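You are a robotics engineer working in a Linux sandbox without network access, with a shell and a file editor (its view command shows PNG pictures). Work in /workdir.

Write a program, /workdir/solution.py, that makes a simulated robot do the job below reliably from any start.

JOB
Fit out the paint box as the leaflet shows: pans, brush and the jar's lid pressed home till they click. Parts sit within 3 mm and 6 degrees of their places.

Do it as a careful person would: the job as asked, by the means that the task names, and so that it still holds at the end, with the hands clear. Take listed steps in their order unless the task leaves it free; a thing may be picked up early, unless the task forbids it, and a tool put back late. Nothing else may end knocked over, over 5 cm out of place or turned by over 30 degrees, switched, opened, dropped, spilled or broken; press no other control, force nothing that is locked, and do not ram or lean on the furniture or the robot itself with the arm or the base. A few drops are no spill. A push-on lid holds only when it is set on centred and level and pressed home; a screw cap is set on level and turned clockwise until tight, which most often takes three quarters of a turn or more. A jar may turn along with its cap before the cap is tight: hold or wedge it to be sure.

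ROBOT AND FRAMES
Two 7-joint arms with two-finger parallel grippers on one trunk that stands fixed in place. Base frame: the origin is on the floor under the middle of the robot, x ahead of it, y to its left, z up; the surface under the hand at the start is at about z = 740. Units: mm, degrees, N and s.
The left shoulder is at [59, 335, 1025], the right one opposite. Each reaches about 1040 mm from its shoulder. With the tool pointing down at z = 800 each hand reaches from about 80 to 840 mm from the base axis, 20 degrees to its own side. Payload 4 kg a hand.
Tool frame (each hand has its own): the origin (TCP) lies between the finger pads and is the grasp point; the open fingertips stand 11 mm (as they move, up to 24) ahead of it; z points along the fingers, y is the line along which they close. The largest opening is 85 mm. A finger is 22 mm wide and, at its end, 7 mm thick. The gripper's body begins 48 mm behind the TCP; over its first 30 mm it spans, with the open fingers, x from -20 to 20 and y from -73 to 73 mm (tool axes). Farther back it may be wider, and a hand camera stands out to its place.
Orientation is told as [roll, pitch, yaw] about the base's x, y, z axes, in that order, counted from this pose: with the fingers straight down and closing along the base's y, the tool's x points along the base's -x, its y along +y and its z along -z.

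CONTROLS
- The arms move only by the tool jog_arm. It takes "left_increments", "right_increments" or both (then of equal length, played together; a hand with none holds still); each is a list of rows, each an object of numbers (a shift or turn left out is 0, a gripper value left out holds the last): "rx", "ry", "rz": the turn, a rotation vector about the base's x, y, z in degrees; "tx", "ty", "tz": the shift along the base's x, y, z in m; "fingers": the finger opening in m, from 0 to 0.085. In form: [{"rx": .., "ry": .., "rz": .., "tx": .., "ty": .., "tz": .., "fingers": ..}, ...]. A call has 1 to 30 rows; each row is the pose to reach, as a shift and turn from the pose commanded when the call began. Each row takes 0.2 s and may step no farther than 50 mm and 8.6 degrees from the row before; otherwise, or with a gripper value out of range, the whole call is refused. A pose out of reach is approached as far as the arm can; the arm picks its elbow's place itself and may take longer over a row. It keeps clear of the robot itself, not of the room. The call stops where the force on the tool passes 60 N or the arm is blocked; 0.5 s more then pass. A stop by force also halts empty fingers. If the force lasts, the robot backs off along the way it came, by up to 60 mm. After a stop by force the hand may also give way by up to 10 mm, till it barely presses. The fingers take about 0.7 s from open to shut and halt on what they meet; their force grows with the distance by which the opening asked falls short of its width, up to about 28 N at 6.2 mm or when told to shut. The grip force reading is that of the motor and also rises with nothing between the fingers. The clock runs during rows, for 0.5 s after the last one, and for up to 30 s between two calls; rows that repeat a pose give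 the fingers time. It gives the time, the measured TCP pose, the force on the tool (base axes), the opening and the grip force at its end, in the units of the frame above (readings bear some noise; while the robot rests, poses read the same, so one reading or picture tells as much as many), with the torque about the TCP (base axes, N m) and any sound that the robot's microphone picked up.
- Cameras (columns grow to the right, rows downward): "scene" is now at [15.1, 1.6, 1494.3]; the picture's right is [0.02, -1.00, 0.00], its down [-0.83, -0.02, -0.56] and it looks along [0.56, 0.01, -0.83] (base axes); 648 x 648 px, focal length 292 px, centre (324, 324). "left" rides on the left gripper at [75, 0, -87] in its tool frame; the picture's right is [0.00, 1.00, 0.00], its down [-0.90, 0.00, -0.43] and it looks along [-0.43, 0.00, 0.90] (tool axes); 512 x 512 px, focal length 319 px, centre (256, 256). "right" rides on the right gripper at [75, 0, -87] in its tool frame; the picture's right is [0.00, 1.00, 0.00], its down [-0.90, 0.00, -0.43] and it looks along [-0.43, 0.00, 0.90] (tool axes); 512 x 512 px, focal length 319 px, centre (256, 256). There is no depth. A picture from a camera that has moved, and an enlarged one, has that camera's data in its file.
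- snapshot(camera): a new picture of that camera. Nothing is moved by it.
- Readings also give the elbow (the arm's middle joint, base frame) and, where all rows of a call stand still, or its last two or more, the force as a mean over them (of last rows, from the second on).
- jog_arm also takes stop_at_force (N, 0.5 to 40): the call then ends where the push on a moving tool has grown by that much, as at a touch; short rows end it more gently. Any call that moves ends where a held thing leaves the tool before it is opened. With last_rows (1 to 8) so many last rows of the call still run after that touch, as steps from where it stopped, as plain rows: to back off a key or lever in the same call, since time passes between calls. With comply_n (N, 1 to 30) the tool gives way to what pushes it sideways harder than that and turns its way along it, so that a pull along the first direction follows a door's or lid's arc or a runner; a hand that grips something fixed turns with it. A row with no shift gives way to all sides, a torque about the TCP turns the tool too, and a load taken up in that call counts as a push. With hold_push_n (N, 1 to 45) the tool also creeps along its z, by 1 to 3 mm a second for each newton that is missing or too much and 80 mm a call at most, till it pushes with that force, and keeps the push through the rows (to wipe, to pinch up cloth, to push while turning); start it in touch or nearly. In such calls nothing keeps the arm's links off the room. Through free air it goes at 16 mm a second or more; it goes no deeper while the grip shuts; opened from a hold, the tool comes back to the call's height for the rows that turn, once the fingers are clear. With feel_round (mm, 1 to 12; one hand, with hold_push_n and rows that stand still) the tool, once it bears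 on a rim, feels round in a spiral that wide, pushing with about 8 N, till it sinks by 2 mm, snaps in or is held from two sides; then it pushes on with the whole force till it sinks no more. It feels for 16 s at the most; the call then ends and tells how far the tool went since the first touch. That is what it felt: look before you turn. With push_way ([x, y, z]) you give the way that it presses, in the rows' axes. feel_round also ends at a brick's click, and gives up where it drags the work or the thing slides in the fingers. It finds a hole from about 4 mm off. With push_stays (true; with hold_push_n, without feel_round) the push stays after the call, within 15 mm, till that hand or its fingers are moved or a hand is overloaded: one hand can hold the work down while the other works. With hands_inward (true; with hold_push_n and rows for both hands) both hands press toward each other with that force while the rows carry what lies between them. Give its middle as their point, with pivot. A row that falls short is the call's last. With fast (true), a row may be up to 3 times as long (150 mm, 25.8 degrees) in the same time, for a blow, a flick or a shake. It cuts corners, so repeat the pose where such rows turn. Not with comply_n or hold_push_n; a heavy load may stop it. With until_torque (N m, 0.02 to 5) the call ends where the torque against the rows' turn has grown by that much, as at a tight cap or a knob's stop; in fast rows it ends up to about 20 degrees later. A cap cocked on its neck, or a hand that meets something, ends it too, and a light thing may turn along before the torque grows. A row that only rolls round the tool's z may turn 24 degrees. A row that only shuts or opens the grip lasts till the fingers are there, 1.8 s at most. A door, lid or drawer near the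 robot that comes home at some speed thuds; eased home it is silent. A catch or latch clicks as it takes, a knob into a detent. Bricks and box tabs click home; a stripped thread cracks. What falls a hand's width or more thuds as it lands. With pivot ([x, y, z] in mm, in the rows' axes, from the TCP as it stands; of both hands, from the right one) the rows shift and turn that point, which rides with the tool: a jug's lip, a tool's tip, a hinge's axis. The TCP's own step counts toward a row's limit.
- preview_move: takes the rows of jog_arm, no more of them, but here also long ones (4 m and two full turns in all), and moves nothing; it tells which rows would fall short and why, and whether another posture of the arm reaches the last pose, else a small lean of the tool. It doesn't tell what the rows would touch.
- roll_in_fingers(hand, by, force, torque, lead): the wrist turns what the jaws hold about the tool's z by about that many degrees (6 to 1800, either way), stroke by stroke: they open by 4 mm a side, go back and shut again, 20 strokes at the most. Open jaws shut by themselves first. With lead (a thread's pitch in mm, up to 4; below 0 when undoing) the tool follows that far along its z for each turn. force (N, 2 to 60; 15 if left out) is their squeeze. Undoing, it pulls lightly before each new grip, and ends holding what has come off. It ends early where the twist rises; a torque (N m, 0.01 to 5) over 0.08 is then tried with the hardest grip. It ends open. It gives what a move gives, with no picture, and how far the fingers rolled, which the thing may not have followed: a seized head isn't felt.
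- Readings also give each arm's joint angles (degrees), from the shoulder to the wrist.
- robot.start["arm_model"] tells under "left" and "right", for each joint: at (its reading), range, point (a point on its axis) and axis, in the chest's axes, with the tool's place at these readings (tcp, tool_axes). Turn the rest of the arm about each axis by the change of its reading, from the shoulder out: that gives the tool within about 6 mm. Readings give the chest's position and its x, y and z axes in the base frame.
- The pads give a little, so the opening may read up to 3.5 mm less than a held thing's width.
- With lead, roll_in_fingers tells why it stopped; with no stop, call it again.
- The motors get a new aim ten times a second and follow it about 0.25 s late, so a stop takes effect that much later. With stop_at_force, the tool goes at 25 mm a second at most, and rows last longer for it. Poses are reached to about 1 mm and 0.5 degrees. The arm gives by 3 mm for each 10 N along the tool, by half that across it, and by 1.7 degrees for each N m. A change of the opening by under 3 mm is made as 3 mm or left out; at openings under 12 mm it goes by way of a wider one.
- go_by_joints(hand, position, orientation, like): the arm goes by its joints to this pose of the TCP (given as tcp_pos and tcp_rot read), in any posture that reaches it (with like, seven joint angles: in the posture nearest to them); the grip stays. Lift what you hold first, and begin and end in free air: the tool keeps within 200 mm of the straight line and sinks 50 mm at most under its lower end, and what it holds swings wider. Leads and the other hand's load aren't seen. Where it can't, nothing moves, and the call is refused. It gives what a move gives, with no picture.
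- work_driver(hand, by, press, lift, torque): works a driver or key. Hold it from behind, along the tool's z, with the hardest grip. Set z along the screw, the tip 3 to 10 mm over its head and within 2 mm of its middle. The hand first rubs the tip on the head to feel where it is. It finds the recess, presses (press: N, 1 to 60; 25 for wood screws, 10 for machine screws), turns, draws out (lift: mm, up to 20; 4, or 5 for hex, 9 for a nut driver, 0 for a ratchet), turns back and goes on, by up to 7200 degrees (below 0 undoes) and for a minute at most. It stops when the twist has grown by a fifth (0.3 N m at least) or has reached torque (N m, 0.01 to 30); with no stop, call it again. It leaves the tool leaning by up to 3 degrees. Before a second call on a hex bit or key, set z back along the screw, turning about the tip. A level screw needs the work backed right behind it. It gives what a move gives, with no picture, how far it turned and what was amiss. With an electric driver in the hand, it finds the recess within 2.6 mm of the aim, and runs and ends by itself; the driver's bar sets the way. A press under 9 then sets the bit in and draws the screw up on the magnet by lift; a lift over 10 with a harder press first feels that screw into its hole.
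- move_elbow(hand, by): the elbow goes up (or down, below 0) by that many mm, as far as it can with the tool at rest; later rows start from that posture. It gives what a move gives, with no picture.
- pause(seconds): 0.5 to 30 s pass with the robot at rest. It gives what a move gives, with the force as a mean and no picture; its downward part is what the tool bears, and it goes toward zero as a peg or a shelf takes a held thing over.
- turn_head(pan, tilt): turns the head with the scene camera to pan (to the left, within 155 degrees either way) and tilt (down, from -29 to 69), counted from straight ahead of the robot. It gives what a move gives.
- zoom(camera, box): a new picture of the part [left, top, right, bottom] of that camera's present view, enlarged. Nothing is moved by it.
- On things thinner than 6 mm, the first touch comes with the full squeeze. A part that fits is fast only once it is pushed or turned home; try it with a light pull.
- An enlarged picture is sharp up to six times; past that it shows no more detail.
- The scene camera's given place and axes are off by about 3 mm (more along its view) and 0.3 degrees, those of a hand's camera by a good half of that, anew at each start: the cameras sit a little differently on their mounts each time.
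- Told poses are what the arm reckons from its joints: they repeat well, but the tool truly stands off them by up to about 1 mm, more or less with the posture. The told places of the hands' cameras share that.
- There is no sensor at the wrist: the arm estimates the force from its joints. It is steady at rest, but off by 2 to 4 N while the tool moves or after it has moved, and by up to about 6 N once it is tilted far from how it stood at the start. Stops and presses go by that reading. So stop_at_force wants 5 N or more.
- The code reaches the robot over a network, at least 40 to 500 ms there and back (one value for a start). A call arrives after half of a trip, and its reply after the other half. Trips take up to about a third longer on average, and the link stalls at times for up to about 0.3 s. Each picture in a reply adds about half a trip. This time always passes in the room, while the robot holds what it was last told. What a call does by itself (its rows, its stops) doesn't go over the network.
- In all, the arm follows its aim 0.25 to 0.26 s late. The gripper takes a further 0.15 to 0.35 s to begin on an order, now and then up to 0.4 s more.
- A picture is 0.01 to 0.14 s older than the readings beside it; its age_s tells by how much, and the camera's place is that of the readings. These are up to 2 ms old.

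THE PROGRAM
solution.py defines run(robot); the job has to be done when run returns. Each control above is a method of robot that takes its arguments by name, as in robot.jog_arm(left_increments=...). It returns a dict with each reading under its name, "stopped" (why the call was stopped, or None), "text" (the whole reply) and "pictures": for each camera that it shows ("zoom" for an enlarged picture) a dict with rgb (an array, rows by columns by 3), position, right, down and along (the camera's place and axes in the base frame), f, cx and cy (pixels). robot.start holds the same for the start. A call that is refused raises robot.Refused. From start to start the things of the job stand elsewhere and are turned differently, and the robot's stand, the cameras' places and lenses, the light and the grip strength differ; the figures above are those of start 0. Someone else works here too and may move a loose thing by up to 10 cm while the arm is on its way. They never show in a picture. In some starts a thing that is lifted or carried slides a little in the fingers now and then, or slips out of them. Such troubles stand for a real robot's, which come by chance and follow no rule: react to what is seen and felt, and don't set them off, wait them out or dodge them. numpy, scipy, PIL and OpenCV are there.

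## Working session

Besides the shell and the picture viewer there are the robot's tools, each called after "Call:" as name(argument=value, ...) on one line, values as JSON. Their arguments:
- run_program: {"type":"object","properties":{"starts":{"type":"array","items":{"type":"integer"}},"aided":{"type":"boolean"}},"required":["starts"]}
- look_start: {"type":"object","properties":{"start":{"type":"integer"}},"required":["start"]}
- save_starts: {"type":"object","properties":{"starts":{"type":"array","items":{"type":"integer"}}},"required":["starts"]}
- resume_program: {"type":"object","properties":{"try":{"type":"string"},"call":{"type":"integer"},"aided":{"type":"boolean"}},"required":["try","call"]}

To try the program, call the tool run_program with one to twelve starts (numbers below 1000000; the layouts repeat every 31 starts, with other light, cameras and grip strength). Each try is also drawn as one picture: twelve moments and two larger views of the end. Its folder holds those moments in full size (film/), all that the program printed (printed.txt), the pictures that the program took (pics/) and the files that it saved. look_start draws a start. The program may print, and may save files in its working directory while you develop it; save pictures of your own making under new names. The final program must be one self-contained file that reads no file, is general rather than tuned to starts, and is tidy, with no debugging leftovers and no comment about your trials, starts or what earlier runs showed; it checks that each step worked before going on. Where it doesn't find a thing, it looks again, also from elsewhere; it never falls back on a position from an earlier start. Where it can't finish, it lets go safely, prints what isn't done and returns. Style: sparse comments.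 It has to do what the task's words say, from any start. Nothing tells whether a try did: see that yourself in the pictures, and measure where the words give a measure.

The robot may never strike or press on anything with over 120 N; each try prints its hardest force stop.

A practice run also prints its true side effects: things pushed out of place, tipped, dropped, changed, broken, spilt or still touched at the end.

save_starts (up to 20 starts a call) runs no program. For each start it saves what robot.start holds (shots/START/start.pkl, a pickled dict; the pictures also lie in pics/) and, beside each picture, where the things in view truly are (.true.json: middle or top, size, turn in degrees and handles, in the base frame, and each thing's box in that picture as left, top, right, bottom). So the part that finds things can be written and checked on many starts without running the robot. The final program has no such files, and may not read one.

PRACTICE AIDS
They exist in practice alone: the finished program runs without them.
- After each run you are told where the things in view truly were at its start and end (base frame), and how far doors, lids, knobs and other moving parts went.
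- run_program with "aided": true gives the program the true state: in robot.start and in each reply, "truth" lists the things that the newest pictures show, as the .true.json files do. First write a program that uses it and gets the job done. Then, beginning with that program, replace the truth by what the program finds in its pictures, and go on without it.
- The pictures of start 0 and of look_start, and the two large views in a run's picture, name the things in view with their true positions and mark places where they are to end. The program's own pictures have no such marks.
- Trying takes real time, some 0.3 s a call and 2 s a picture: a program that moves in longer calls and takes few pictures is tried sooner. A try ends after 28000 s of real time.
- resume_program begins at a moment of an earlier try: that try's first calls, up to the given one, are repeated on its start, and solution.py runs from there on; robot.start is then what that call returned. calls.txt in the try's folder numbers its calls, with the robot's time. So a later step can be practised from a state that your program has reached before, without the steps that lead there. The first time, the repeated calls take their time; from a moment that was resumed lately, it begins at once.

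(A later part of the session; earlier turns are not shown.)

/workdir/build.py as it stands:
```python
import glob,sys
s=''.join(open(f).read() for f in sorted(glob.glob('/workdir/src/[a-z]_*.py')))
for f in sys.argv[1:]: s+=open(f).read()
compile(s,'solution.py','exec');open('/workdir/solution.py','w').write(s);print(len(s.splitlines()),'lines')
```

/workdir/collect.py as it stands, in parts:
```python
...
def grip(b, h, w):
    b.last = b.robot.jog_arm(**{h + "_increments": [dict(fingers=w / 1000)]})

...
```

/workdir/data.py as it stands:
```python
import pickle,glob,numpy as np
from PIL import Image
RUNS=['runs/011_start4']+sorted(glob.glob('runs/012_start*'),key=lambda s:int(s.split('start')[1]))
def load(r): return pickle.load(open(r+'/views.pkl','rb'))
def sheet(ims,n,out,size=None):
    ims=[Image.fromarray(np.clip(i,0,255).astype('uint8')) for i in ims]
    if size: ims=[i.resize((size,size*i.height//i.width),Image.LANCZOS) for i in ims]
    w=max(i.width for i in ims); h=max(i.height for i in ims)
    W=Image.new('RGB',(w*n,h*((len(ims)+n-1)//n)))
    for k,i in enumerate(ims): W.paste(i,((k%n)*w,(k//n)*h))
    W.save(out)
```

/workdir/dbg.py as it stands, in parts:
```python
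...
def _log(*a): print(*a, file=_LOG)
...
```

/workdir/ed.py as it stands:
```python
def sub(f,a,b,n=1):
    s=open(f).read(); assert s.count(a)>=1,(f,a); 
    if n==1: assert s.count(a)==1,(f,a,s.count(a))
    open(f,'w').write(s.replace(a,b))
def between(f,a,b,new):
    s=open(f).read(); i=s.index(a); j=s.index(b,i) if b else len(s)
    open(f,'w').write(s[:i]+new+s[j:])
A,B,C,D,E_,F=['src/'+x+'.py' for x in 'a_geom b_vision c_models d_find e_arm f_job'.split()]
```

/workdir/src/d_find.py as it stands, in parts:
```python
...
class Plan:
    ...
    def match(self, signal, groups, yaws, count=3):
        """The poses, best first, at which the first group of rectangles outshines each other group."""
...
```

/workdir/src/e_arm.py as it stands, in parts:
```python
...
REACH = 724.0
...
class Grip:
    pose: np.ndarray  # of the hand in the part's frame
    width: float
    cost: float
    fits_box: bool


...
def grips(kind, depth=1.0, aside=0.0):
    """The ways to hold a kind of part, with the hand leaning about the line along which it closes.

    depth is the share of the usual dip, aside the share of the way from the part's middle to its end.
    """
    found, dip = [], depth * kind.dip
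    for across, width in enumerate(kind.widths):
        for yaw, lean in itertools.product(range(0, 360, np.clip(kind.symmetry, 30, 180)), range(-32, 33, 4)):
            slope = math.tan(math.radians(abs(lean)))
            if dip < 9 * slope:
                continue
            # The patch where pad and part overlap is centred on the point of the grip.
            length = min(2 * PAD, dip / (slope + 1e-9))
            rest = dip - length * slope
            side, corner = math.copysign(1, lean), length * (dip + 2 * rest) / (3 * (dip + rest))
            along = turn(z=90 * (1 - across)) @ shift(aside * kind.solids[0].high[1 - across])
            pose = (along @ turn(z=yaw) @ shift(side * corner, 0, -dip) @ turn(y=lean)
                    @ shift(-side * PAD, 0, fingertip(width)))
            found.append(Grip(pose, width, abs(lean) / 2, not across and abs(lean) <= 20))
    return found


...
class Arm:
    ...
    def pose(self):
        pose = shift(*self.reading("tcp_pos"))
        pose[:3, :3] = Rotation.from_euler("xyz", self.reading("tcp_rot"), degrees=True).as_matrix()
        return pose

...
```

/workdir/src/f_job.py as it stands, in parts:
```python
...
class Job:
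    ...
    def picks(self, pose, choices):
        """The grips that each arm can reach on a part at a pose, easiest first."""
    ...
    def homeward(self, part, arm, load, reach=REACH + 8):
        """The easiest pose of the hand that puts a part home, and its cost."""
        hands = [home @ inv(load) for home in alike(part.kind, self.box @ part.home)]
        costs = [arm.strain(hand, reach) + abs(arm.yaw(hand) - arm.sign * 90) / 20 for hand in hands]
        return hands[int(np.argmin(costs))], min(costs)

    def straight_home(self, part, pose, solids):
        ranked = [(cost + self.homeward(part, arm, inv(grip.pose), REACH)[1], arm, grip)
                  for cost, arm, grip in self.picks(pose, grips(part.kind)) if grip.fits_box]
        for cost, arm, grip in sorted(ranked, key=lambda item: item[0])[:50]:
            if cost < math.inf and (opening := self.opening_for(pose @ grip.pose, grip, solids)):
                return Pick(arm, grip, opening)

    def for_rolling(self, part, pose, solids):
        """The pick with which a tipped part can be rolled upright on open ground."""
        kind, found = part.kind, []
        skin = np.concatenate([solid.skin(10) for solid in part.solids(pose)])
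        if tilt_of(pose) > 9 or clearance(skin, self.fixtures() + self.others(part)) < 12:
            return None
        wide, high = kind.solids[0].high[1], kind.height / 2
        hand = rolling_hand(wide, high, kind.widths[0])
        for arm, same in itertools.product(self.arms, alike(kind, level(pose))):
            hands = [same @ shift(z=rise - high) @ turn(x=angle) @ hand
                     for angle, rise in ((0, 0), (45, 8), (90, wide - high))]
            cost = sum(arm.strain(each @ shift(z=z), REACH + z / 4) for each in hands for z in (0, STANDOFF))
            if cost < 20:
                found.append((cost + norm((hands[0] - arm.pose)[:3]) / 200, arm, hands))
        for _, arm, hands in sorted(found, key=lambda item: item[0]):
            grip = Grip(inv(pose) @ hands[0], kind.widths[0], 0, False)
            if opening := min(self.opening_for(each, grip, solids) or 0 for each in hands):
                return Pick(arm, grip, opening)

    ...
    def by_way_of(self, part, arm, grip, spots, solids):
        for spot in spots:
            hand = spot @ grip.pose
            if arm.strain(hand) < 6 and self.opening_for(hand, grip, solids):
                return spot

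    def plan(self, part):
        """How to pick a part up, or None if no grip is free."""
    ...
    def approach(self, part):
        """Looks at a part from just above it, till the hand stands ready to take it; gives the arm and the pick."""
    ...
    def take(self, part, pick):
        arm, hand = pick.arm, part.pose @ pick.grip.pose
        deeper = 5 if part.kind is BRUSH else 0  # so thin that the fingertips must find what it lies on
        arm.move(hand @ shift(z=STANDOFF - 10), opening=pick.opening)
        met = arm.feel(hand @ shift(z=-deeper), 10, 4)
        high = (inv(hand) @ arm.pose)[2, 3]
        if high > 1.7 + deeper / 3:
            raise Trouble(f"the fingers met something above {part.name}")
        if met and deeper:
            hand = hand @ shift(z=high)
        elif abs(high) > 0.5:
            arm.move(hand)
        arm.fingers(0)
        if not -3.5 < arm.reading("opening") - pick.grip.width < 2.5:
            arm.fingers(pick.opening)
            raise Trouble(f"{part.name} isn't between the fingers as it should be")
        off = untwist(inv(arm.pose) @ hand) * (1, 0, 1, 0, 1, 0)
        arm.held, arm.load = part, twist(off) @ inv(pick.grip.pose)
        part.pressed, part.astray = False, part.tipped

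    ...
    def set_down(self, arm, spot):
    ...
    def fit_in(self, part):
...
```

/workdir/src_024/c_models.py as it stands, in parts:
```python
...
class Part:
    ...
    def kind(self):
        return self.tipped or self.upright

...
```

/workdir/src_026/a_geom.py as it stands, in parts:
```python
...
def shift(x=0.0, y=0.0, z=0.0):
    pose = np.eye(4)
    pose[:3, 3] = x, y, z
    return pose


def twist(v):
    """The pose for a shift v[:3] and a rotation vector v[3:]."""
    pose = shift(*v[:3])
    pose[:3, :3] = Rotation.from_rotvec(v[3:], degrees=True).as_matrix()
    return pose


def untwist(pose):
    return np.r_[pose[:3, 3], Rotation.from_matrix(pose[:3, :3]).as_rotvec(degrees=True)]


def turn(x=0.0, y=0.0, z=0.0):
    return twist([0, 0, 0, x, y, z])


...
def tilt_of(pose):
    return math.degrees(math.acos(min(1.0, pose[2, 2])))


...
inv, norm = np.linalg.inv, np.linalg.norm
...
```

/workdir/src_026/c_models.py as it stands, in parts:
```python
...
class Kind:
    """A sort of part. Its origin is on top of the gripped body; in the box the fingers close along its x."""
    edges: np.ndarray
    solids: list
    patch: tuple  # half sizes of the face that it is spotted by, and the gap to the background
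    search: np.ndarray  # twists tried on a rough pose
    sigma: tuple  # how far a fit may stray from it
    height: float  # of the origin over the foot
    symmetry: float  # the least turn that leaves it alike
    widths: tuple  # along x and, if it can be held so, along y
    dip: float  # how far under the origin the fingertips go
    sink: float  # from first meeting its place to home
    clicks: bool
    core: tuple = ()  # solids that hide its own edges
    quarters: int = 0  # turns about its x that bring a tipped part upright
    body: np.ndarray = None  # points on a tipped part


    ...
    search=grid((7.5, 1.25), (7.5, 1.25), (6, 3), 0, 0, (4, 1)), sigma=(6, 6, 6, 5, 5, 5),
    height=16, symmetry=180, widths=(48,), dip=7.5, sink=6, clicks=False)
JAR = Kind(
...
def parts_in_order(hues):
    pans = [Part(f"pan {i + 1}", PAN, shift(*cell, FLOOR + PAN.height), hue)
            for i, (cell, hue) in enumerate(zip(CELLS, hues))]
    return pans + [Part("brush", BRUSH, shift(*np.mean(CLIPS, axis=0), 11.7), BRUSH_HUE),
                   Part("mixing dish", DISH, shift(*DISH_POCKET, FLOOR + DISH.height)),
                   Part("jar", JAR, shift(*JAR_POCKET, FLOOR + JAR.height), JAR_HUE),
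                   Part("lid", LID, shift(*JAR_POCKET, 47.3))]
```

View /workdir/runs/028_start114/film.png

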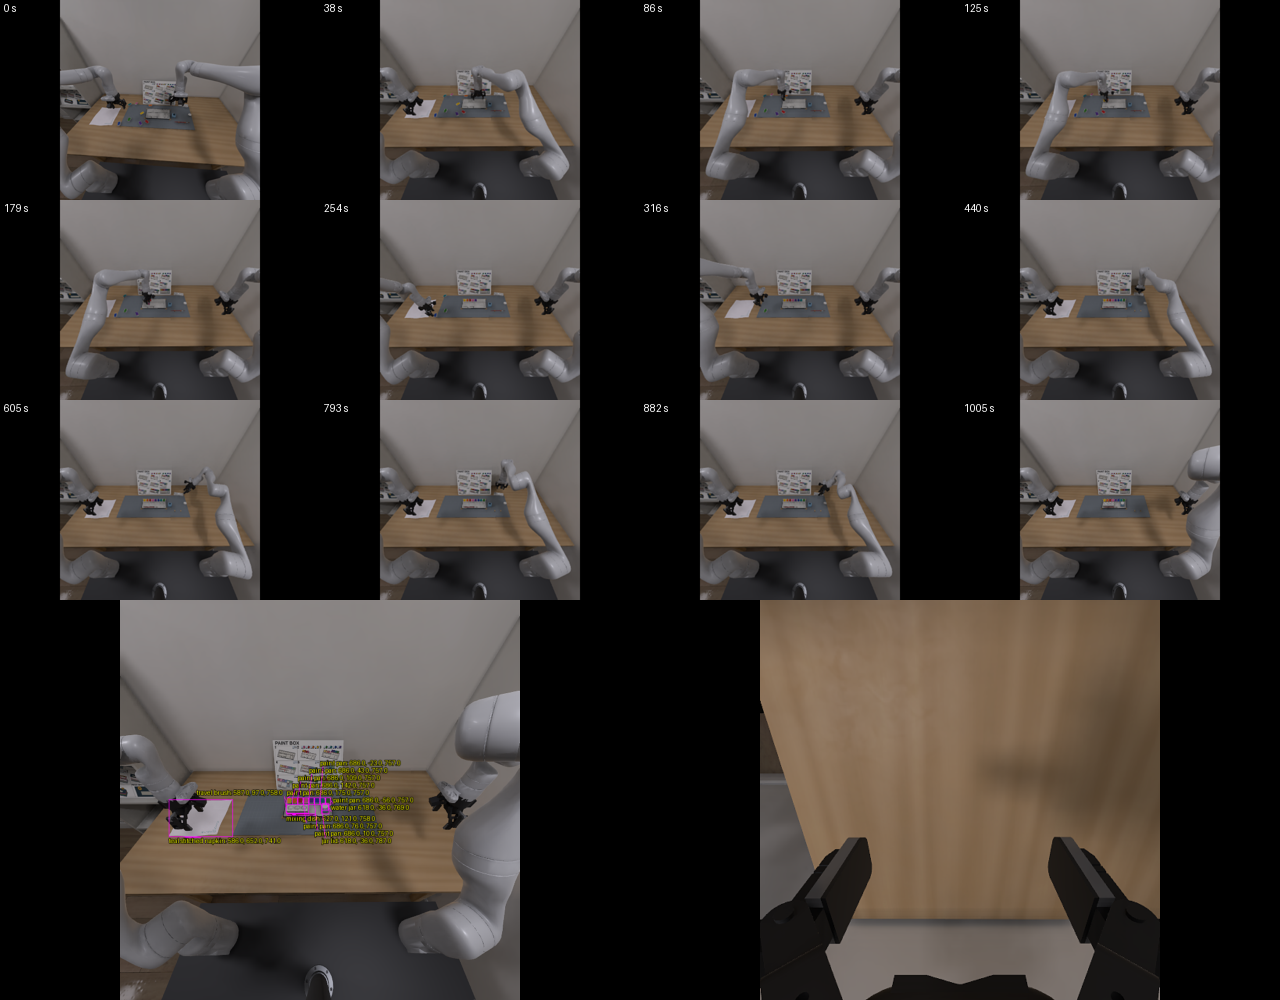

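```bash
cd /workdir && sed -n '335,430p' runs/028_start114/log.txt | cut -c1-220; echo ...; sed -n '760,850p' runs/028_start114/log.txt | cut -c1-220 | grep -v "snapshot\|zoom"
```

```text
  plan right lean 0.0 tcp [ 0.   0.  21.2] w7 op23 yaw -90 spot None 0.0s
take ['brush', '']
  #181 t355 r n1  [538.1, -199.7, 814.2] [-0.1, -0.1, -89.6] F [0.4, -2.0, -2.3] op 22.9  
  #182 t358 r n11 {'stop_at_force': 10} [538.3, -199.0, 773.3] [0.1, -0.5, -89.5] F [-0.6, -2.0, -0.7] op 22.9  
  #183 t358 r n1  [538.1, -199.4, 780.1] [0.2, -0.5, -90.0] F [-1.3, -0.9, -2.1] op 22.9  
  #184 t360 r n1  [538.1, -199.3, 779.9] [0.2, -0.5, -90.0] F [-1.4, -0.7, -2.2] op 6.7  
insert ['right', 'brush']
  #185 t363 r n11  [587.4, 96.5, 803.7] [0.0, 0.0, -90.1] F [-0.6, -1.4, -0.9] op 6.7  
  #186 snapshot {'camera': 'right'} 
  fit_box (array([643.31,  60.01, 746.1 ,  -0.01,  -0.02,   0.09]), 0.64) 0.3s
  #187 zoom {'camera': 'right', 'box': [38, 30, 468, 460]} 
  fit_held brush slip [-0.2   0.05  0.65  0.02 -0.21  0.4 ] q0.78  0.4s
  #188 t366 r n1  [587.5, 98.4, 788.8] [0.0, -0.1, -89.6] F [0.3, -2.7, -1.6] op 6.7  
  #189 t369 r n12 {'stop_at_force': 7} [587.2, 97.5, 778.3] [0.0, -0.1, -90.1] F [0.8, -2.1, -0.8] op 6.7 the force on the tool ch ['heard: snap']
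  #190 t370 r n1  [587.3, 97.4, 778.8] [-0.1, -0.1, -90.1] F [0.2, -2.2, -0.5] op 10.7  
  #191 t372 r n3  [587.3, 98.2, 823.7] [0.0, -0.1, -90.1] F [-0.4, -1.2, -2.8] op 10.7  
  #192 snapshot {'camera': 'right'} 
  fit_box (array([643.51,  59.67, 746.1 ,   0.  ,  -0.01,   0.09]), 0.68) 0.3s
  #193 zoom {'camera': 'right', 'box': [77, 42, 430, 395]} 
  fit_closely brush [587.29  98.57 751.15  -7.81  -0.02   0.16] q0.83  2.9s
  check brush [-0.16  0.99 -6.64 -7.81  0.01  0.08] False 6.5s
approach ['brush']
  #194 t381 r n19  [420.0, -500.4, 949.8] [0.0, 0.0, -89.9] F [-0.9, -2.9, -1.2] op 85.3  
  #195 t384 l n13  [587.6, 98.2, 881.7] [0.1, -0.2, 89.8] F [1.2, 0.1, -0.4] op 85.3  
  #196 snapshot {'camera': 'left'} 
  find_part brush [587.5   98.29 755.58   1.31   0.05   0.02] s0.29 1.4s
  plan None 5.5s
  #197 t394 l n2  [587.1, 99.4, 831.0] [0.0, 0.0, 89.8] F [1.7, -0.3, -1.3] op 85.3  
  #198 zoom {'camera': 'left', 'box': [88, 56, 417, 385]} 
  fit_closely brush [587.01  97.82 755.72   2.     0.05   0.07] q0.84  2.6s
approach ['mixing dish']
  #199 t401 l n13  [420.5, 499.7, 949.2] [-0.2, 0.0, 90.2] F [1.6, 0.5, -0.4] op 85.3  
  #200 t404 r n13  [786.3, -251.7, 889.6] [7.4, 2.5, -102.6] F [-1.0, -3.9, -1.1] op 85.3  
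  #201 snapshot {'camera': 'right'} 
  find_part mixing dish [ 798.13 -249.97  761.25    0.16    0.62  166.18] s0.34 0.5s
  plan right lean 16.0 tcp [ 0.    3.72 16.29] w48 op64 yaw -104 spot None 0.0s
  #202 t407 r n3  [794.7, -264.9, 822.6] [0.2, 15.8, -103.5] F [-0.3, -1.0, -0.9] op 64.4  
  #203 zoom {'camera': 'right', 'box': [111, 110, 397, 396]} 
  fit_closely mixing dish [ 798.59 -250.44  760.2     7.52    1.46  165.81] q0.91  0.2s
  plan None 0.8s
drag ['right', 'mixing dish']
  way_out [-12.   0.   0.] 0.0s
  fingertips_on ('right', array([ 805.85, -252.25,  785.98,   -0.98,   -7.96,  -14.01])) 0.0s
  #204 t412 r n16  [805.7, -252.5, 807.3] [0.1, -8.1, -14.4] F [0.0, -2.8, -2.0] op 0.0  
  #205 t416 r n23 {'stop_at_force': 5} [805.3, -252.7, 785.8] [0.1, -7.9, -13.9] F [-2.2, -1.4, 0.4] op 0.0 the force on the tool ch 
  #206 t418 r n5 {'hold_push_n': 6, 'push_way': [0, 0, -1]} [789.1, -252.4, 787.3] [0.3, -8.8, -13.9] F [3.8, -0.8, 5.4] op 0.0  
  #207 t420 r n2  [784.8, -252.2, 823.4] [0.1, -8.0, -13.9] F [0.1, -2.6, -2.7] op 0.0  
  #208 t421 r n1  [785.3, -252.3, 824.3] [0.1, -8.0, -13.9] F [1.4, -1.8, -3.2] op 60.9  
approach ['mixing dish']
  #209 t424 r n12  [768.3, -252.2, 889.1] [8.0, 0.8, -90.1] F [-0.5, -1.3, -1.6] op 60.3  
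  #210 snapshot {'camera': 'right'} 
  find_part mixing dish [ 797.21 -249.58  760.55    1.08    0.14  166.53] s0.25 0.5s
  plan right lean 16.0 tcp [ 0.    3.72 16.29] w48 op64 yaw -104 spot None 0.0s
  #211 t427 r n5  [794.4, -265.8, 820.2] [-0.8, 16.0, -103.5] F [0.8, -2.7, -0.9] op 64.4  
  #212 zoom {'camera': 'right', 'box': [109, 107, 399, 397]} 
  fit_closely mixing dish [ 798.58 -250.38  759.68    7.21    1.55  165.85] q0.89  0.1s
  plan right lean 32.0 tcp [ 0.   42.11 16.64] w48 op64 yaw -105 spot [ 514.7    49.59 -179.82] 0.7s
  #213 t430 r n3  [787.4, -312.7, 816.3] [-5.5, 30.4, -106.6] F [-0.9, -2.8, -1.9] op 64.4  
  #214 zoom {'camera': 'right', 'box': [117, 69, 393, 345]} 
  fit_closely mixing dish [ 798.69 -250.79  760.47    9.39    1.43  165.7 ] q0.90  0.1s
  plan None 0.6s
drag ['right', 'mixing dish']
  way_out [-12.   0.   0.] 0.0s
  fingertips_on ('right', array([ 805.95, -252.6 ,  786.24,   -0.98,   -7.96,  -14.03])) 0.0s
  #215 t436 r n18  [806.4, -253.6, 806.8] [0.0, -8.1, -14.4] F [-0.8, -2.3, -1.9] op 0.0  
  #216 t440 r n22 {'stop_at_force': 5} [806.1, -253.4, 785.8] [0.0, -8.0, -14.0] F [0.0, -1.2, 0.3] op 0.0 the force on the tool ch 
  #217 t442 r n5 {'hold_push_n': 6, 'push_way': [0, 0, -1]} [791.0, -252.7, 787.4] [0.4, -9.0, -14.1] F [4.3, -0.8, 8.3] op 0.0  
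  #218 t443 r n2  [785.3, -252.5, 822.2] [0.1, -8.1, -14.0] F [-0.4, -3.3, -1.4] op 0.0  
  #219 t445 r n1  [785.6, -253.0, 822.5] [0.1, -8.1, -14.0] F [-0.5, -2.7, -1.5] op 60.9  
approach ['mixing dish']
  #220 t448 r n12  [769.1, -252.3, 890.1] [7.9, 1.0, -90.0] F [0.4, -1.1, -2.2] op 60.9  
  #221 snapshot {'camera': 'right'} 
  find_part mixing dish [ 797.72 -250.07  760.68    1.14    0.24  166.52] s0.25 0.6s
  plan right lean 20.0 tcp [ 0.    3.92 16.55] w48 op64 yaw -104 spot None 0.0s
  #222 t451 r n5  [794.1, -270.0, 818.6] [-0.7, 19.7, -103.6] F [1.1, -2.7, -0.3] op 64.7  
  #223 zoom {'camera': 'right', 'box': [107, 110, 399, 402]} 
  fit_closely mixing dish [ 798.81 -250.23  759.95    7.12    1.59  165.84] q0.91  0.1s
  plan right lean 32.0 tcp [ 0.   42.11 16.64] w48 op64 yaw -105 spot [ 514.7    49.59 -179.82] 0.7s
  #224 t454 r n2  [787.4, -313.2, 816.3] [-5.3, 30.2, -107.0] F [-2.7, -3.9, 1.4] op 64.4  
  #225 zoom {'camera': 'right', 'box': [116, 67, 393, 344]} 
  fit_closely mixing dish [ 798.55 -250.23  760.11    9.26    1.5   165.72] q0.91  0.1s
  plan None 0.8s
drag ['right', 'mixing dish']
  way_out [-12.   0.   0.] 0.0s
  fingertips_on ('right', array([ 805.81, -252.04,  785.89,   -0.98,   -7.96,  -14.02])) 0.0s
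  #226 t460 r n18  [805.9, -252.5, 807.8] [-0.4, -8.0, -14.3] F [1.9, -1.3, -1.1] op 0.0  
  #227 t464 r n23 {'stop_at_force': 5} [805.5, -251.4, 785.9] [0.0, -7.8, -13.9] F [0.2, -1.8, -1.5] op 0.0 the force on the tool ch 
  #228 t466 r n5 {'hold_push_n': 6, 'push_way': [0, 0, -1]} [790.5, -250.8, 787.3] [0.3, -8.7, -14.0] F [5.8, -2.7, 6.8] op 0.0  
  #229 t467 r n2  [786.2, -250.6, 823.5] [0.1, -7.9, -13.9] F [-0.9, -2.0, -0.2] op 0.0  
  #230 t469 r n1  [786.2, -251.5, 823.4] [0.1, -7.8, -13.9] F [-1.0, -2.9, -1.6] op 59.7  
approach ['mixing dish']
  #231 t472 r n12  [768.7, -252.1, 888.6] [7.9, 0.6, -89.9] F [-1.2, -0.9, -1.1] op 59.7  
  #232 snapshot {'camera': 'right'} 
  find_part mixing dish [ 798.06 -249.62  760.56    1.2     0.24  166.54] s0.25 0.6s
  plan right lean 20.0 tcp [ 0.    3.92 16.55] w48 op64 yaw -104 spot None 0.0s
  #233 t475 r n5  [793.6, -268.3, 820.0] [-0.9, 20.0, -103.8] F [-1.1, -1.7, 0.6] op 63.5  
...
  fingertips_on ('right', array([ 805.32, -252.2 ,  785.63,   -0.96,   -7.96,  -13.74])) 0.0s
  #395 t836 r n18  [805.5, -252.8, 807.3] [-0.1, -8.0, -13.4] F [0.6, -2.9, -1.1] op 0.0  
  #396 t840 r n23 {'stop_at_force': 5} [806.0, -252.2, 785.7] [-0.1, -8.0, -14.0] F [-1.2, -1.8, 0.0] op 0.0 the force on the tool ch 
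  #397 t842 r n5 {'hold_push_n': 6, 'push_way': [0, 0, -1]} [790.5, -251.9, 787.4] [0.2, -8.8, -14.0] F [5.2, -2.3, 7.4] op 0.0  
  #398 t844 r n2  [785.4, -252.2, 823.6] [-0.1, -8.0, -14.0] F [1.5, -2.4, -1.5] op 0.0  
  #399 t845 r n1  [785.6, -252.0, 824.0] [-0.1, -8.0, -14.0] F [1.5, -2.4, -1.6] op 60.9  
approach ['mixing dish']
  #400 t848 r n12  [767.8, -253.1, 888.5] [8.3, 0.6, -90.0] F [0.1, -2.8, -1.0] op 60.3  
  find_part mixing dish [ 797.33 -249.81  760.6     1.28    0.24  166.77] s0.22 0.5s
  plan right lean 20.0 tcp [ 0.    3.92 16.55] w48 op64 yaw -103 spot None 0.0s
  #402 t851 r n5  [794.0, -268.1, 819.3] [-0.8, 19.8, -103.5] F [-0.7, -2.6, 0.3] op 64.4  
  fit_closely mixing dish [ 797.96 -250.07  759.78    6.59    1.76  166.14] q0.88  0.2s
  plan right lean 32.0 tcp [ 0.   24.11 16.64] w48 op64 yaw -105 spot [ 514.7    49.59 -179.82] 0.7s
  #404 t854 r n2  [791.2, -296.0, 815.9] [-5.0, 30.2, -106.1] F [-2.6, -4.1, 0.5] op 64.4  
  fit_closely mixing dish [ 798.13 -250.    759.9     8.3     1.42  166.05] q0.91  0.2s
  plan None 0.7s
drag ['right', 'mixing dish']
  way_out [-12.   0.   0.] 0.0s
  fingertips_on ('right', array([ 805.4 , -251.78,  785.67,   -0.96,   -7.96,  -13.73])) 0.0s
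  #406 t860 r n18  [805.7, -251.7, 807.6] [-0.2, -7.9, -14.1] F [-1.3, -1.9, -2.1] op 0.0  
  #407 t864 r n23 {'stop_at_force': 5} [804.9, -251.5, 785.6] [-0.1, -7.8, -13.4] F [-2.1, -1.0, -0.5] op 0.0 the force on the tool ch 
  #408 t866 r n5 {'hold_push_n': 6, 'push_way': [0, 0, -1]} [788.7, -251.7, 787.4] [0.1, -8.6, -13.4] F [4.5, -0.8, 6.4] op 0.0  
  #409 t867 r n2  [784.9, -252.6, 823.7] [-0.1, -7.8, -13.5] F [-1.0, -2.3, -2.7] op 0.0  
  #410 t869 r n1  [785.2, -252.1, 824.9] [-0.1, -7.9, -13.4] F [-1.3, -1.8, -2.8] op 59.7  
approach ['mixing dish']
  #411 t872 r n12  [768.6, -251.8, 888.6] [8.3, 0.9, -90.2] F [-1.5, -2.1, -2.5] op 59.7  
  find_part mixing dish [ 796.91 -249.78  760.52    1.06    0.17  166.79] s0.21 0.5s
  plan right lean 16.0 tcp [ 0.    3.72 16.29] w48 op64 yaw -103 spot None 0.0s
  #413 t875 r n5  [792.9, -265.7, 819.8] [-0.8, 15.7, -103.2] F [1.1, -1.9, 0.4] op 63.5  
  fit_closely mixing dish [ 798.03 -250.25  759.77    5.92    1.66  166.16] q0.90  0.1s
  plan right lean 32.0 tcp [ 0.    6.11 16.64] w48 op64 yaw -105 spot [ 514.7    49.59 -179.82] 0.6s
take ['mixing dish', '']
  #415 t878 r n3  [796.7, -273.9, 805.5] [-4.4, 30.3, -106.2] F [-1.4, -1.3, -1.1] op 63.5  
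  #416 t882 r n9 {'stop_at_force': 10} [796.8, -256.5, 777.8] [-5.0, 30.2, -106.1] F [-1.7, -3.3, 0.2] op 63.5  
  #417 t883 r n1  [798.0, -256.0, 776.8] [-4.4, 30.3, -106.3] F [1.6, -3.9, -1.1] op 63.5  
  #418 t885 r n1  [798.0, -255.9, 776.9] [-4.4, 30.3, -106.3] F [1.8, -3.6, -1.0] op 48.4  
set_down ['right', '']
  #419 t889 r n17  [514.3, 43.8, 806.0] [0.1, 32.1, -89.5] F [-1.7, -2.4, -2.2] op 48.4  
  fit_held mixing dish slip [-0.66  0.22  0.61 -0.27 -0.41  0.2 ] q0.80  0.5s
  #421 t891 r n1  [515.2, 43.3, 785.4] [0.1, 32.1, -90.0] F [-1.2, -1.6, -2.2] op 48.4  
  #422 t894 r n11 {'stop_at_force': 6} [515.4, 43.9, 779.2] [0.2, 32.0, -89.9] F [-0.6, -2.5, 0.0] op 48.4 the force on the tool ch 
  #423 t895 r n1  [515.5, 43.9, 779.2] [0.2, 32.0, -89.4] F [-0.5, -2.0, -1.0] op 58.3  
  #424 t896 r n3  [514.8, 20.4, 818.0] [0.1, 32.1, -89.6] F [-0.6, -2.5, 0.1] op 58.3  
approach ['mixing dish']
  #425 t900 r n16  [420.3, -499.9, 949.7] [0.2, 0.3, -89.9] F [0.0, -0.8, 0.3] op 85.3  
  #426 t904 l n14  [515.5, 50.0, 892.2] [-0.1, 0.0, 90.2] F [0.7, 0.2, 0.4] op 85.3  
  find_part mixing dish [514.95  49.42 761.05   0.07  -0.04   0.65] s0.38 0.4s
  plan left lean 0.0 tcp [ 0.    0.   14.09] w48 op64 yaw 91 spot None 0.0s
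  #428 t906 l n3  [515.0, 48.9, 820.4] [0.1, -0.1, 90.3] F [0.5, -0.7, 2.4] op 64.4  
  fit_closely mixing dish [515.02  49.46 761.47   0.14  -0.28   0.6 ] q0.83  3.7s
  plan left lean 0.0 tcp [ 0.    0.   14.09] w48 op64 yaw 91 spot None 0.0s
take ['mixing dish', '']
  #430 t912 l n1  [514.3, 49.9, 809.9] [-0.4, -0.1, 90.7] F [0.6, -0.4, 1.6] op 64.4  
  #431 t914 l n9 {'stop_at_force': 10} [515.0, 48.7, 776.1] [-0.4, -0.1, 90.8] F [1.2, -1.3, 1.9] op 64.4  
  #432 t915 l n1  [515.1, 50.2, 775.1] [0.1, 0.0, 90.2] F [1.5, -1.7, 1.5] op 64.4  
  #433 t917 l n1  [515.4, 50.4, 775.5] [0.1, -0.1, 90.2] F [1.0, -0.9, 2.7] op 48.1  
insert ['left', 'mixing dish']
  #434 t920 l n6  [627.5, 122.1, 804.2] [-0.3, -0.1, 90.3] F [1.4, -0.7, -1.5] op 48.1  
  fit_box (array([643.81,  59.2 , 746.2 ,   0.02,  -0.01,   0.08]), 0.54) 0.3s
  fit_held mixing dish slip [0.34 0.12 0.65 0.16 0.07 0.22] q0.69  0.7s
  #437 t923 l n1  [628.8, 121.1, 789.8] [0.2, 0.0, 90.3] F [2.1, -2.0, -1.4] op 48.1  
  #438 t926 l n13 {'stop_at_force': 7} [627.9, 121.7, 779.5] [0.1, -0.1, 90.2] F [2.6, -1.1, 1.9] op 48.1 the force on the tool ch 
  #439 t927 l n1  [627.0, 121.5, 779.5] [0.1, -0.1, 89.7] F [2.2, -1.1, 1.3] op 52.5  
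  #440 t929 l n3  [627.1, 121.5, 824.1] [0.1, 0.0, 89.7] F [1.6, -1.0, -0.1] op 52.5  
  fit_box (array([643.35,  59.28, 746.08,   0.01,  -0.01,   0.12]), 0.56) 0.2s
  fit_closely mixing dish [627.13 121.1  764.92   0.36  -0.11   0.04] q0.76  3.9s
  check mixing dish [-0.58  0.26 -1.17  0.35 -0.1  -0.08] True 7.1s
approach ['jar']
  #443 t937 l n13  [420.2, 500.5, 950.7] [-0.2, 0.1, 90.2] F [1.3, -0.8, 0.3] op 85.3  
  #444 t941 r n13  [620.1, -119.2, 902.8] [-0.1, -0.1, -101.2] F [-0.3, -2.7, 0.0] op 85.3  
  find_part jar [ 614.01 -119.55  772.99    0.14    0.05  -11.31] s0.26 0.7s
  plan right lean 0.0 tcp [0.   0.   9.54] w42 op58 yaw -191 spot None 0.1s
  #446 t945 r n13  [613.5, -120.4, 827.6] [-0.1, 0.0, 168.5] F [-1.2, -0.7, -1.5] op 58.3  
  fit_closely jar [ 613.11 -118.69  773.61   -0.02   -0.16  -11.11] q0.92  0.2s
  plan right lean 0.0 tcp [0.   0.   9.54] w42 op58 yaw -191 spot None 0.1s
take ['jar', '']
  #448 t947 r n1  [613.8, -118.7, 818.7] [-0.1, 0.0, 169.1] F [-1.3, -3.5, -1.8] op 58.3  
```

```bash
cd /workdir && ls shots | tr '\n' ' '; python3 - <<'E'
import json,glob,os
for d in sorted(glob.glob('shots/*'),key=lambda d:int(os.path.basename(d))):
    T=None
    for f in glob.glob(d+'/pics/*scene*.true.json'):
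        T=json.load(open(f))
    if isinstance(T,dict): T=T.get('things',T)
    b=[t for t in T if t['name']=='paint box']; x=[t for t in T if t['name']=='mixing dish']
    print(os.path.basename(d), b and b[0]['centre'], x and (x[0]['centre'],x[0]['yaw'],x[0].get('tilt')))
E
ls runs | grep -E "start(21|52|83|114)$"
```

```text
0 1 10 11 12 13 14 15 16 17 18 19 2 20 21 22 23 24 25 26 27 28 29 3 30 4 5 6 7 8 9 0 [643.0, -90.0, 753.0] ([732.0, -421.0, 754.0], 19.0, 0)
1 [643.0, -40.0, 753.0] ([726.0, -340.0, 754.0], 160.0, 0)
2 [643.0, -40.0, 753.0] ([760.0, -370.0, 754.0], -87.0, 0)
3 [643.0, 60.0, 753.0] ([774.0, -232.0, 754.0], 45.0, 0)
4 [643.0, 60.0, 753.0] ([728.0, -286.0, 754.0], -59.0, 0)
5 [643.0, -40.0, 753.0] ([728.0, -362.0, 754.0], 22.0, 0)
6 [643.0, -40.0, 753.0] ([785.0, -346.0, 754.0], 118.0, 7)
7 [693.0, 60.0, 753.0] ([775.0, -270.0, 754.0], -110.0, 0)
8 [643.0, 10.0, 753.0] ([732.0, -215.0, 754.0], 89.0, 0)
9 [643.0, 60.0, 753.0] ([797.0, -249.0, 753.0], 132.0, 5)
10 [643.0, -40.0, 753.0] ([799.0, -329.0, 753.0], 9.0, 4)
11 [643.0, -40.0, 753.0] ([709.0, -397.0, 754.0], 1.0, 0)
12 [643.0, -40.0, 753.0] ([718.0, -295.0, 754.0], -94.0, 0)
13 [643.0, -140.0, 753.0] ([697.0, -466.0, 754.0], 79.0, 0)
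14 [643.0, -40.0, 753.0] ([730.0, -367.0, 754.0], 129.0, 0)
15 [643.0, 60.0, 753.0] ([769.0, -296.0, 754.0], 101.0, 0)
16 [643.0, 60.0, 753.0] ([727.0, -277.0, 754.0], -178.0, 0)
17 [643.0, 60.0, 753.0] ([754.0, -259.0, 754.0], -134.0, 0)
18 [643.0, 60.0, 753.0] ([775.0, -273.0, 754.0], 96.0, 0)
19 [643.0, 60.0, 753.0] ([764.0, -276.0, 754.0], -90.0, 0)
20 [643.0, -40.0, 753.0] ([743.0, -307.0, 754.0], 167.0, 0)
21 [643.0, 60.0, 753.0] ([798.0, -250.0, 752.0], 76.0, 7)
22 [643.0, -90.0, 753.0] ([645.0, -370.0, 754.0], -3.0, 0)
23 [643.0, -40.0, 753.0] ([736.0, -298.0, 754.0], -115.0, 0)
24 [643.0, -40.0, 753.0] ([680.0, -365.0, 754.0], -91.0, 0)
25 [693.0, 10.0, 753.0] ([768.0, -245.0, 754.0], -94.0, 0)
26 [693.0, 10.0, 753.0] ([735.0, -297.0, 754.0], 13.0, 0)
27 [643.0, 60.0, 753.0] ([637.0, -330.0, 753.0], -154.0, 6)
28 [643.0, 60.0, 753.0] ([589.0, -308.0, 754.0], -87.0, 0)
29 [643.0, -90.0, 753.0] ([778.0, -345.0, 754.0], 175.0, 0)
30 [643.0, -90.0, 753.0] ([580.0, -526.0, 748.0], 9.0, 0)
012_start21
023_start114
026_start21
027_start114
028_start114
```

```bash
cd /workdir && python3 - <<'E'
import glob,re,os,json,numpy as np
def nums(s): return np.array([float(x) for x in re.findall(r'-?\d+\.?\d*(?:e[-+]?\d+)?',s)])
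for lg in sorted(glob.glob('runs/0[12]*/log.txt')):
    r=lg.split('/')[1]; n=int(r.split('start')[1])%31
    if r[:3] in('024','025','026','027'): continue
    T=json.load(open(glob.glob(f'shots/{n}/pics/*scene*.true.json')[0]))
    if isinstance(T,dict): T=T.get('things',T)
    seen=set();out=[]
    last={}
    for l in open(lg):
        m=re.match(r'\s+fit_closely (pan \d|brush|mixing dish|jar|lid) \[(.*?)\]',l)
        if m: last[m[1]]=nums(m[2])
        m=re.match(r"take \['(.*?)'",l)
        if m and m[1] not in seen and m[1] in last:
            seen.add(m[1]); nm={"brush": "travel brush", "jar": "water jar", "lid": "jar lid", "mixing dish": "mixing dish"}.get(m[1], "paint pan")
            C=[np.array(t['centre'][:2]) for t in T if t['name']==nm]
            if C:
                c=min(C,key=lambda c:np.linalg.norm(c-last[m[1]][:2])); d=last[m[1]][:2]-c
                if np.linalg.norm(d)>15: out.append((m[1],c.tolist(),d.round().tolist()))
    print(r,out)
E
```

```text
014_start0 [('pan 3', [756.0, 78.0], [-70.0, -119.0]), ('pan 5', [514.0, -48.0], [172.0, -59.0]), ('pan 8', [514.0, -48.0], [170.0, -158.0])]
014_start4 [('brush', [537.0, -200.0], [50.0, 298.0])]
014_start7 [('pan 8', [806.0, 156.0], [-70.0, -212.0]), ('brush', [587.0, -200.0], [50.0, 301.0])]
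016_start0 [('pan 5', [514.0, -48.0], [172.0, -59.0])]
016_start18 []
016_start2 [('lid', [674.0, -346.0], [-56.0, 210.0])]
016_start25 []
016_start4 []
016_start7 [('brush', [587.0, -200.0], [50.0, 298.0])]
019_start1 []
019_start10 []
019_start11 []
019_start12 []
019_start15 [('pan 2', [751.0, 155.0], [-66.0, -12.0])]
019_start16 []
019_start17 []
019_start19 []
019_start20 []
019_start3 []
019_start5 [('pan 7', [757.0, 12.0], [-71.0, -135.0])]
019_start8 []
020_start1 []
020_start12 []
020_start22 []
020_start3 []
021_start38 []
021_start54 []
021_start55 []
021_start58 [('pan 4', [749.0, 322.0], [-16.0, 110.0])]
021_start60 []
021_start75 []
023_start106 []
023_start107 []
023_start108 []
023_start109 []
023_start110 []
023_start111 []
023_start112 []
023_start113 []
023_start114 []
023_start115 []
023_start118 []
023_start119 []
028_start114 []
```

```bash
cd /workdir && python3 - <<'E'
from ed import *
sub(C,"""    core: tuple = ()  # solids that hide its own edges
""","""    core: tuple = ()  # solids that hide its own edges
    skews: tuple = (0,)  # angles from which the closing pads turn it square to them
""")
sub(C,"""    height=16, symmetry=180, widths=(48,), dip=7.5, sink=6, clicks=False)""","""    height=16, symmetry=180, widths=(48,), dip=7.5, sink=6, clicks=False, skews=(0, 5, -5, 10, -10))""")
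sub(E_,"""    pose: np.ndarray  # of the hand in the part's frame
    width: float
    cost: float
    fits_box: bool
""","""    pose: np.ndarray  # of the open hand in the part's frame
    load: np.ndarray  # the held part's pose in the hand
    width: float
    cost: float = 0.0
    fits_box: bool = False
""")
sub(E_,"""            found.append(Grip(pose, width, abs(lean) / 2, not across and abs(lean) <= 20))
""","""            for skew in kind.skews:
                askew = shift(z=-dip - abs(skew) / 8) @ turn(y=skew) @ shift(z=dip)
                found.append(Grip(askew @ pose, shift(z=abs(skew) / 2.5) @ inv(pose), width, abs(lean) / 2 + 1.5 * abs(skew),
                                  not across and not skew and abs(lean) <= 20))
""")
sub(F,"self.homeward(part, arm, inv(grip.pose), REACH)[1], arm, grip)\n                  for cost, arm, grip in self.picks(pose, grips(part.kind)) if grip.fits_box]",
      "self.homeward(part, arm, grip.load, REACH)[1], arm, grip)\n                  for cost, arm, grip in self.picks(pose, [grip for grip in grips(part.kind) if grip.fits_box])]")
sub(F,"grip = Grip(inv(pose) @ hands[0], kind.widths[0], 0, False)","grip = Grip(inv(pose) @ hands[0], inv(hands[0]) @ pose, kind.widths[0])")
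sub(F,"hand = spot @ grip.pose\n","hand = spot @ inv(grip.load)\n")
sub(F,"twist(off) @ inv(pick.grip.pose)","twist(off) @ pick.grip.load")
E
grep -n "grip\.pose\|grip\.load" src/*.py; cat dev.py | head -60
```

```text
src/f_job.py:218:            return pick.arm, pick.arm.yaw(part.pose @ pick.grip.pose)
src/f_job.py:273:            hand = pose @ grip.pose
src/f_job.py:294:        ranked = [(cost + self.homeward(part, arm, grip.load, REACH)[1], arm, grip)
src/f_job.py:297:            if cost < math.inf and (opening := self.opening_for(pose @ grip.pose, grip, solids)):
src/f_job.py:334:            hand = spot @ inv(grip.load)
src/f_job.py:347:                if opening := self.opening_for(part.pose @ grip.pose, grip, solids):
src/f_job.py:370:                self.travel(arm, part.pose @ pick.grip.pose @ shift(z=STANDOFF), pick.opening)
src/f_job.py:376:            off = untwist(inv(part.pose @ pick.grip.pose @ shift(z=STANDOFF)) @ arm.pose)
src/f_job.py:382:        arm, hand = pick.arm, part.pose @ pick.grip.pose
src/f_job.py:398:        arm.held, arm.load = part, twist(off) @ pick.grip.load
src/f_job.py:414:                if any(self.opening_for(goal @ grip.pose, grip, solids)
import glob
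def source(): return ''.join(open(f).read() for f in sorted(glob.glob('/workdir/src/[a-z]_*.py')))
exec(compile(source(),'sol','exec'),globals())
from data import *
np.set_printoptions(precision=2,suppress=True,linewidth=170)
def overlay(view,edges,pose,solids=(),blockers=(),im=None,col=(255,0,0)):
    if im is None: im=(np.clip(view.rgb/np.percentile(view.rgb,99.5),0,1)**.8*255).astype('uint8').copy()
    try: sc=EdgeScan(view,edges,pose,solids,blockers,1)
    except NotSeen: return im
    for u in sc.pixels: cv2.circle(im,tuple((u*16).astype(int)),12,col,-1,cv2.LINE_AA,4)
    return im
def told(p):
    T=shift(*p['tcp']);T[:3,:3]=Rotation.from_euler('xyz',p['rot'],degrees=True).as_matrix()@np.diag([-1.,1,-1]);return T
def tipz(w): return 11+57.15*(math.sqrt(1-(w/114.3-.0932)**2)-.7598)
def fingers(T,w):
    t=tipz(w);L=[cuboid((-24,24),(-75,75),(-120,-44))]
    for s in(-1,1): L+=[cuboid((-11,11),(s*w/2,s*(w/2+8)),(t-20,t)),cuboid((-14,14),(s*w/2,s*(w/2+16)),(t-40,t-20)),cuboid((-20,20),(s*(w/2-10),s*75),(-50,t-40))]
    return [x.moved(T) for x in L]
FITS=pickle.load(open('/workdir/boxfits.pkl','rb'))
def vw(r,p):
    h=p.get('hand','scene');f=FITS[r]
    if h not in f['white']: return None
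    return View(p,f['mount'].get(h,np.eye(4)),f['white'][h])
def hsv(c): return cv2.cvtColor(np.float32(c).reshape(1,1,3),cv2.COLOR_RGB2HSV)[0,0]
```

```bash
cd /workdir && python3 - <<'E'
from ed import *
sub(E_,"""                found.append(Grip(askew @ pose, shift(z=abs(skew) / 2.5) @ inv(pose), width, abs(lean) / 2 + 1.5 * abs(skew),
                                  not across and not skew and abs(lean) <= 20))
""","""                found.append(Grip(askew @ pose, inv(pose) @ shift(z=abs(skew) / 2), width,
                                  abs(lean) / 2 + 1.5 * abs(skew), not across and not skew and abs(lean) <= 20))
""")
E
cat > t19.py <<'E'
from dev import *
import time,types
s=pickle.load(open('shots/21/start.pkl','rb'))
robot=types.SimpleNamespace(start=s)
job=Job(robot)
job.box=job.berth=shift(643,60,746); job.leaflet=shift(868,195,795)
job.parts=parts_in_order([0]*8)
d=job.parts[9]
for x in (760,780,800,820,840,860,880):
  row=[]
  for yaw in (0,10,-14,-25,25,45,90):
    over=x+0>783
    d.pose=shift(x,-250,762 if x<790 else 759.5 if x<810 else 756)@turn(y=6 if 790<x<810 else 0)@turn(z=yaw)
    t=time.time();p=job.plan(d)
    if p:
        sk=untwist(p.grip.pose@p.grip.load)[4]
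        row.append(f"{'H' if p.spot is None else 's'} sk{sk:3.0f} t{tilt_of(d.pose@p.grip.pose):2.0f} {time.time()-t:.1f}s")
    else: row.append(f'   None    {time.time()-t:.1f}s ')
  print(x,' | '.join(row))
E
export OMP_NUM_THREADS=1; python3 t19.py
```

```text
760 H sk -0 t 8 0.0s | H sk -0 t 8 0.0s | H sk -0 t 8 0.0s | H sk -0 t 8 0.0s | H sk -0 t 4 0.0s | H sk -0 t 8 0.0s | H sk -0 t 8 0.0s
780 H sk -0 t12 0.0s | s sk -5 t 5 0.6s | H sk -0 t12 0.0s | H sk -0 t12 0.0s | H sk -0 t12 0.0s | H sk -0 t 8 0.0s | H sk -0 t 8 0.0s
800 s sk-10 t 6 0.5s | s sk-10 t 4 0.5s | s sk-10 t 8 0.5s | s sk -0 t30 0.4s | s sk-10 t 5 0.4s | H sk -0 t16 0.0s | H sk -0 t10 0.0s
820 s sk-10 t10 0.5s | s sk-10 t10 0.5s | s sk-10 t11 0.4s | H sk -0 t20 0.0s | s sk-10 t11 0.5s | H sk -0 t20 0.0s | H sk -0 t12 0.0s
840    None    0.9s  |    None    0.6s  | s sk-10 t13 0.3s | s sk -5 t21 0.3s | s sk-10 t13 0.3s | H sk -0 t20 0.0s | H sk -0 t16 0.0s
860    None    0.7s  |    None    0.8s  | s sk-10 t22 0.4s | s sk -5 t24 0.4s | s sk-10 t22 0.4s | s sk  0 t32 0.5s | H sk -0 t20 0.0s
880    None    0.5s  |    None    0.5s  |    None    0.9s  | s sk-10 t26 0.4s |    None    0.8s  | s sk -5 t32 0.4s | H sk -0 t20 0.0s
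```

```bash
cd /workdir && cat > skew.py <<'E'


# ---- practice only: the dish alone, taken askew
_fit_in = Job.fit_in; _grips = grips; _force = [0]
def grips(kind, depth=1.0, aside=0.0):
    g = _grips(kind, depth, aside)
    return [x for x in g if abs(abs(untwist(x.pose @ x.load)[4]) - _force[0]) < 0.5] if _force[0] else g
_direct = Job.direct
def _ddirect(self, part, pose, solids):
    f, _force[0] = _force[0], 0
    try: return None if f and pose is part.pose else _direct(self, part, pose, solids)
    finally: _force[0] = f
Job.direct = _ddirect
def _dall(self):
    dish = self.parts[9]
    for f in (0, 10, 10, 5):
        if dish.seated: break
        _force[0] = f; _log("FORCE", f)
        arm, pick = self.approach(dish)
        if f == 0 and pick and pick.spot is None: continue
        if pick:
            _log("SKEW", untwist(pick.grip.pose @ pick.grip.load)[4])
            self.take(dish, pick); self.set_down(arm, pick.spot)
    _force[0] = 0
    self.fit_in(dish)
    self.parts = [dish]
Job.fit_all = _dall
E
python3 build.py dbg.py skew.py
```

```text
1604 lines
```

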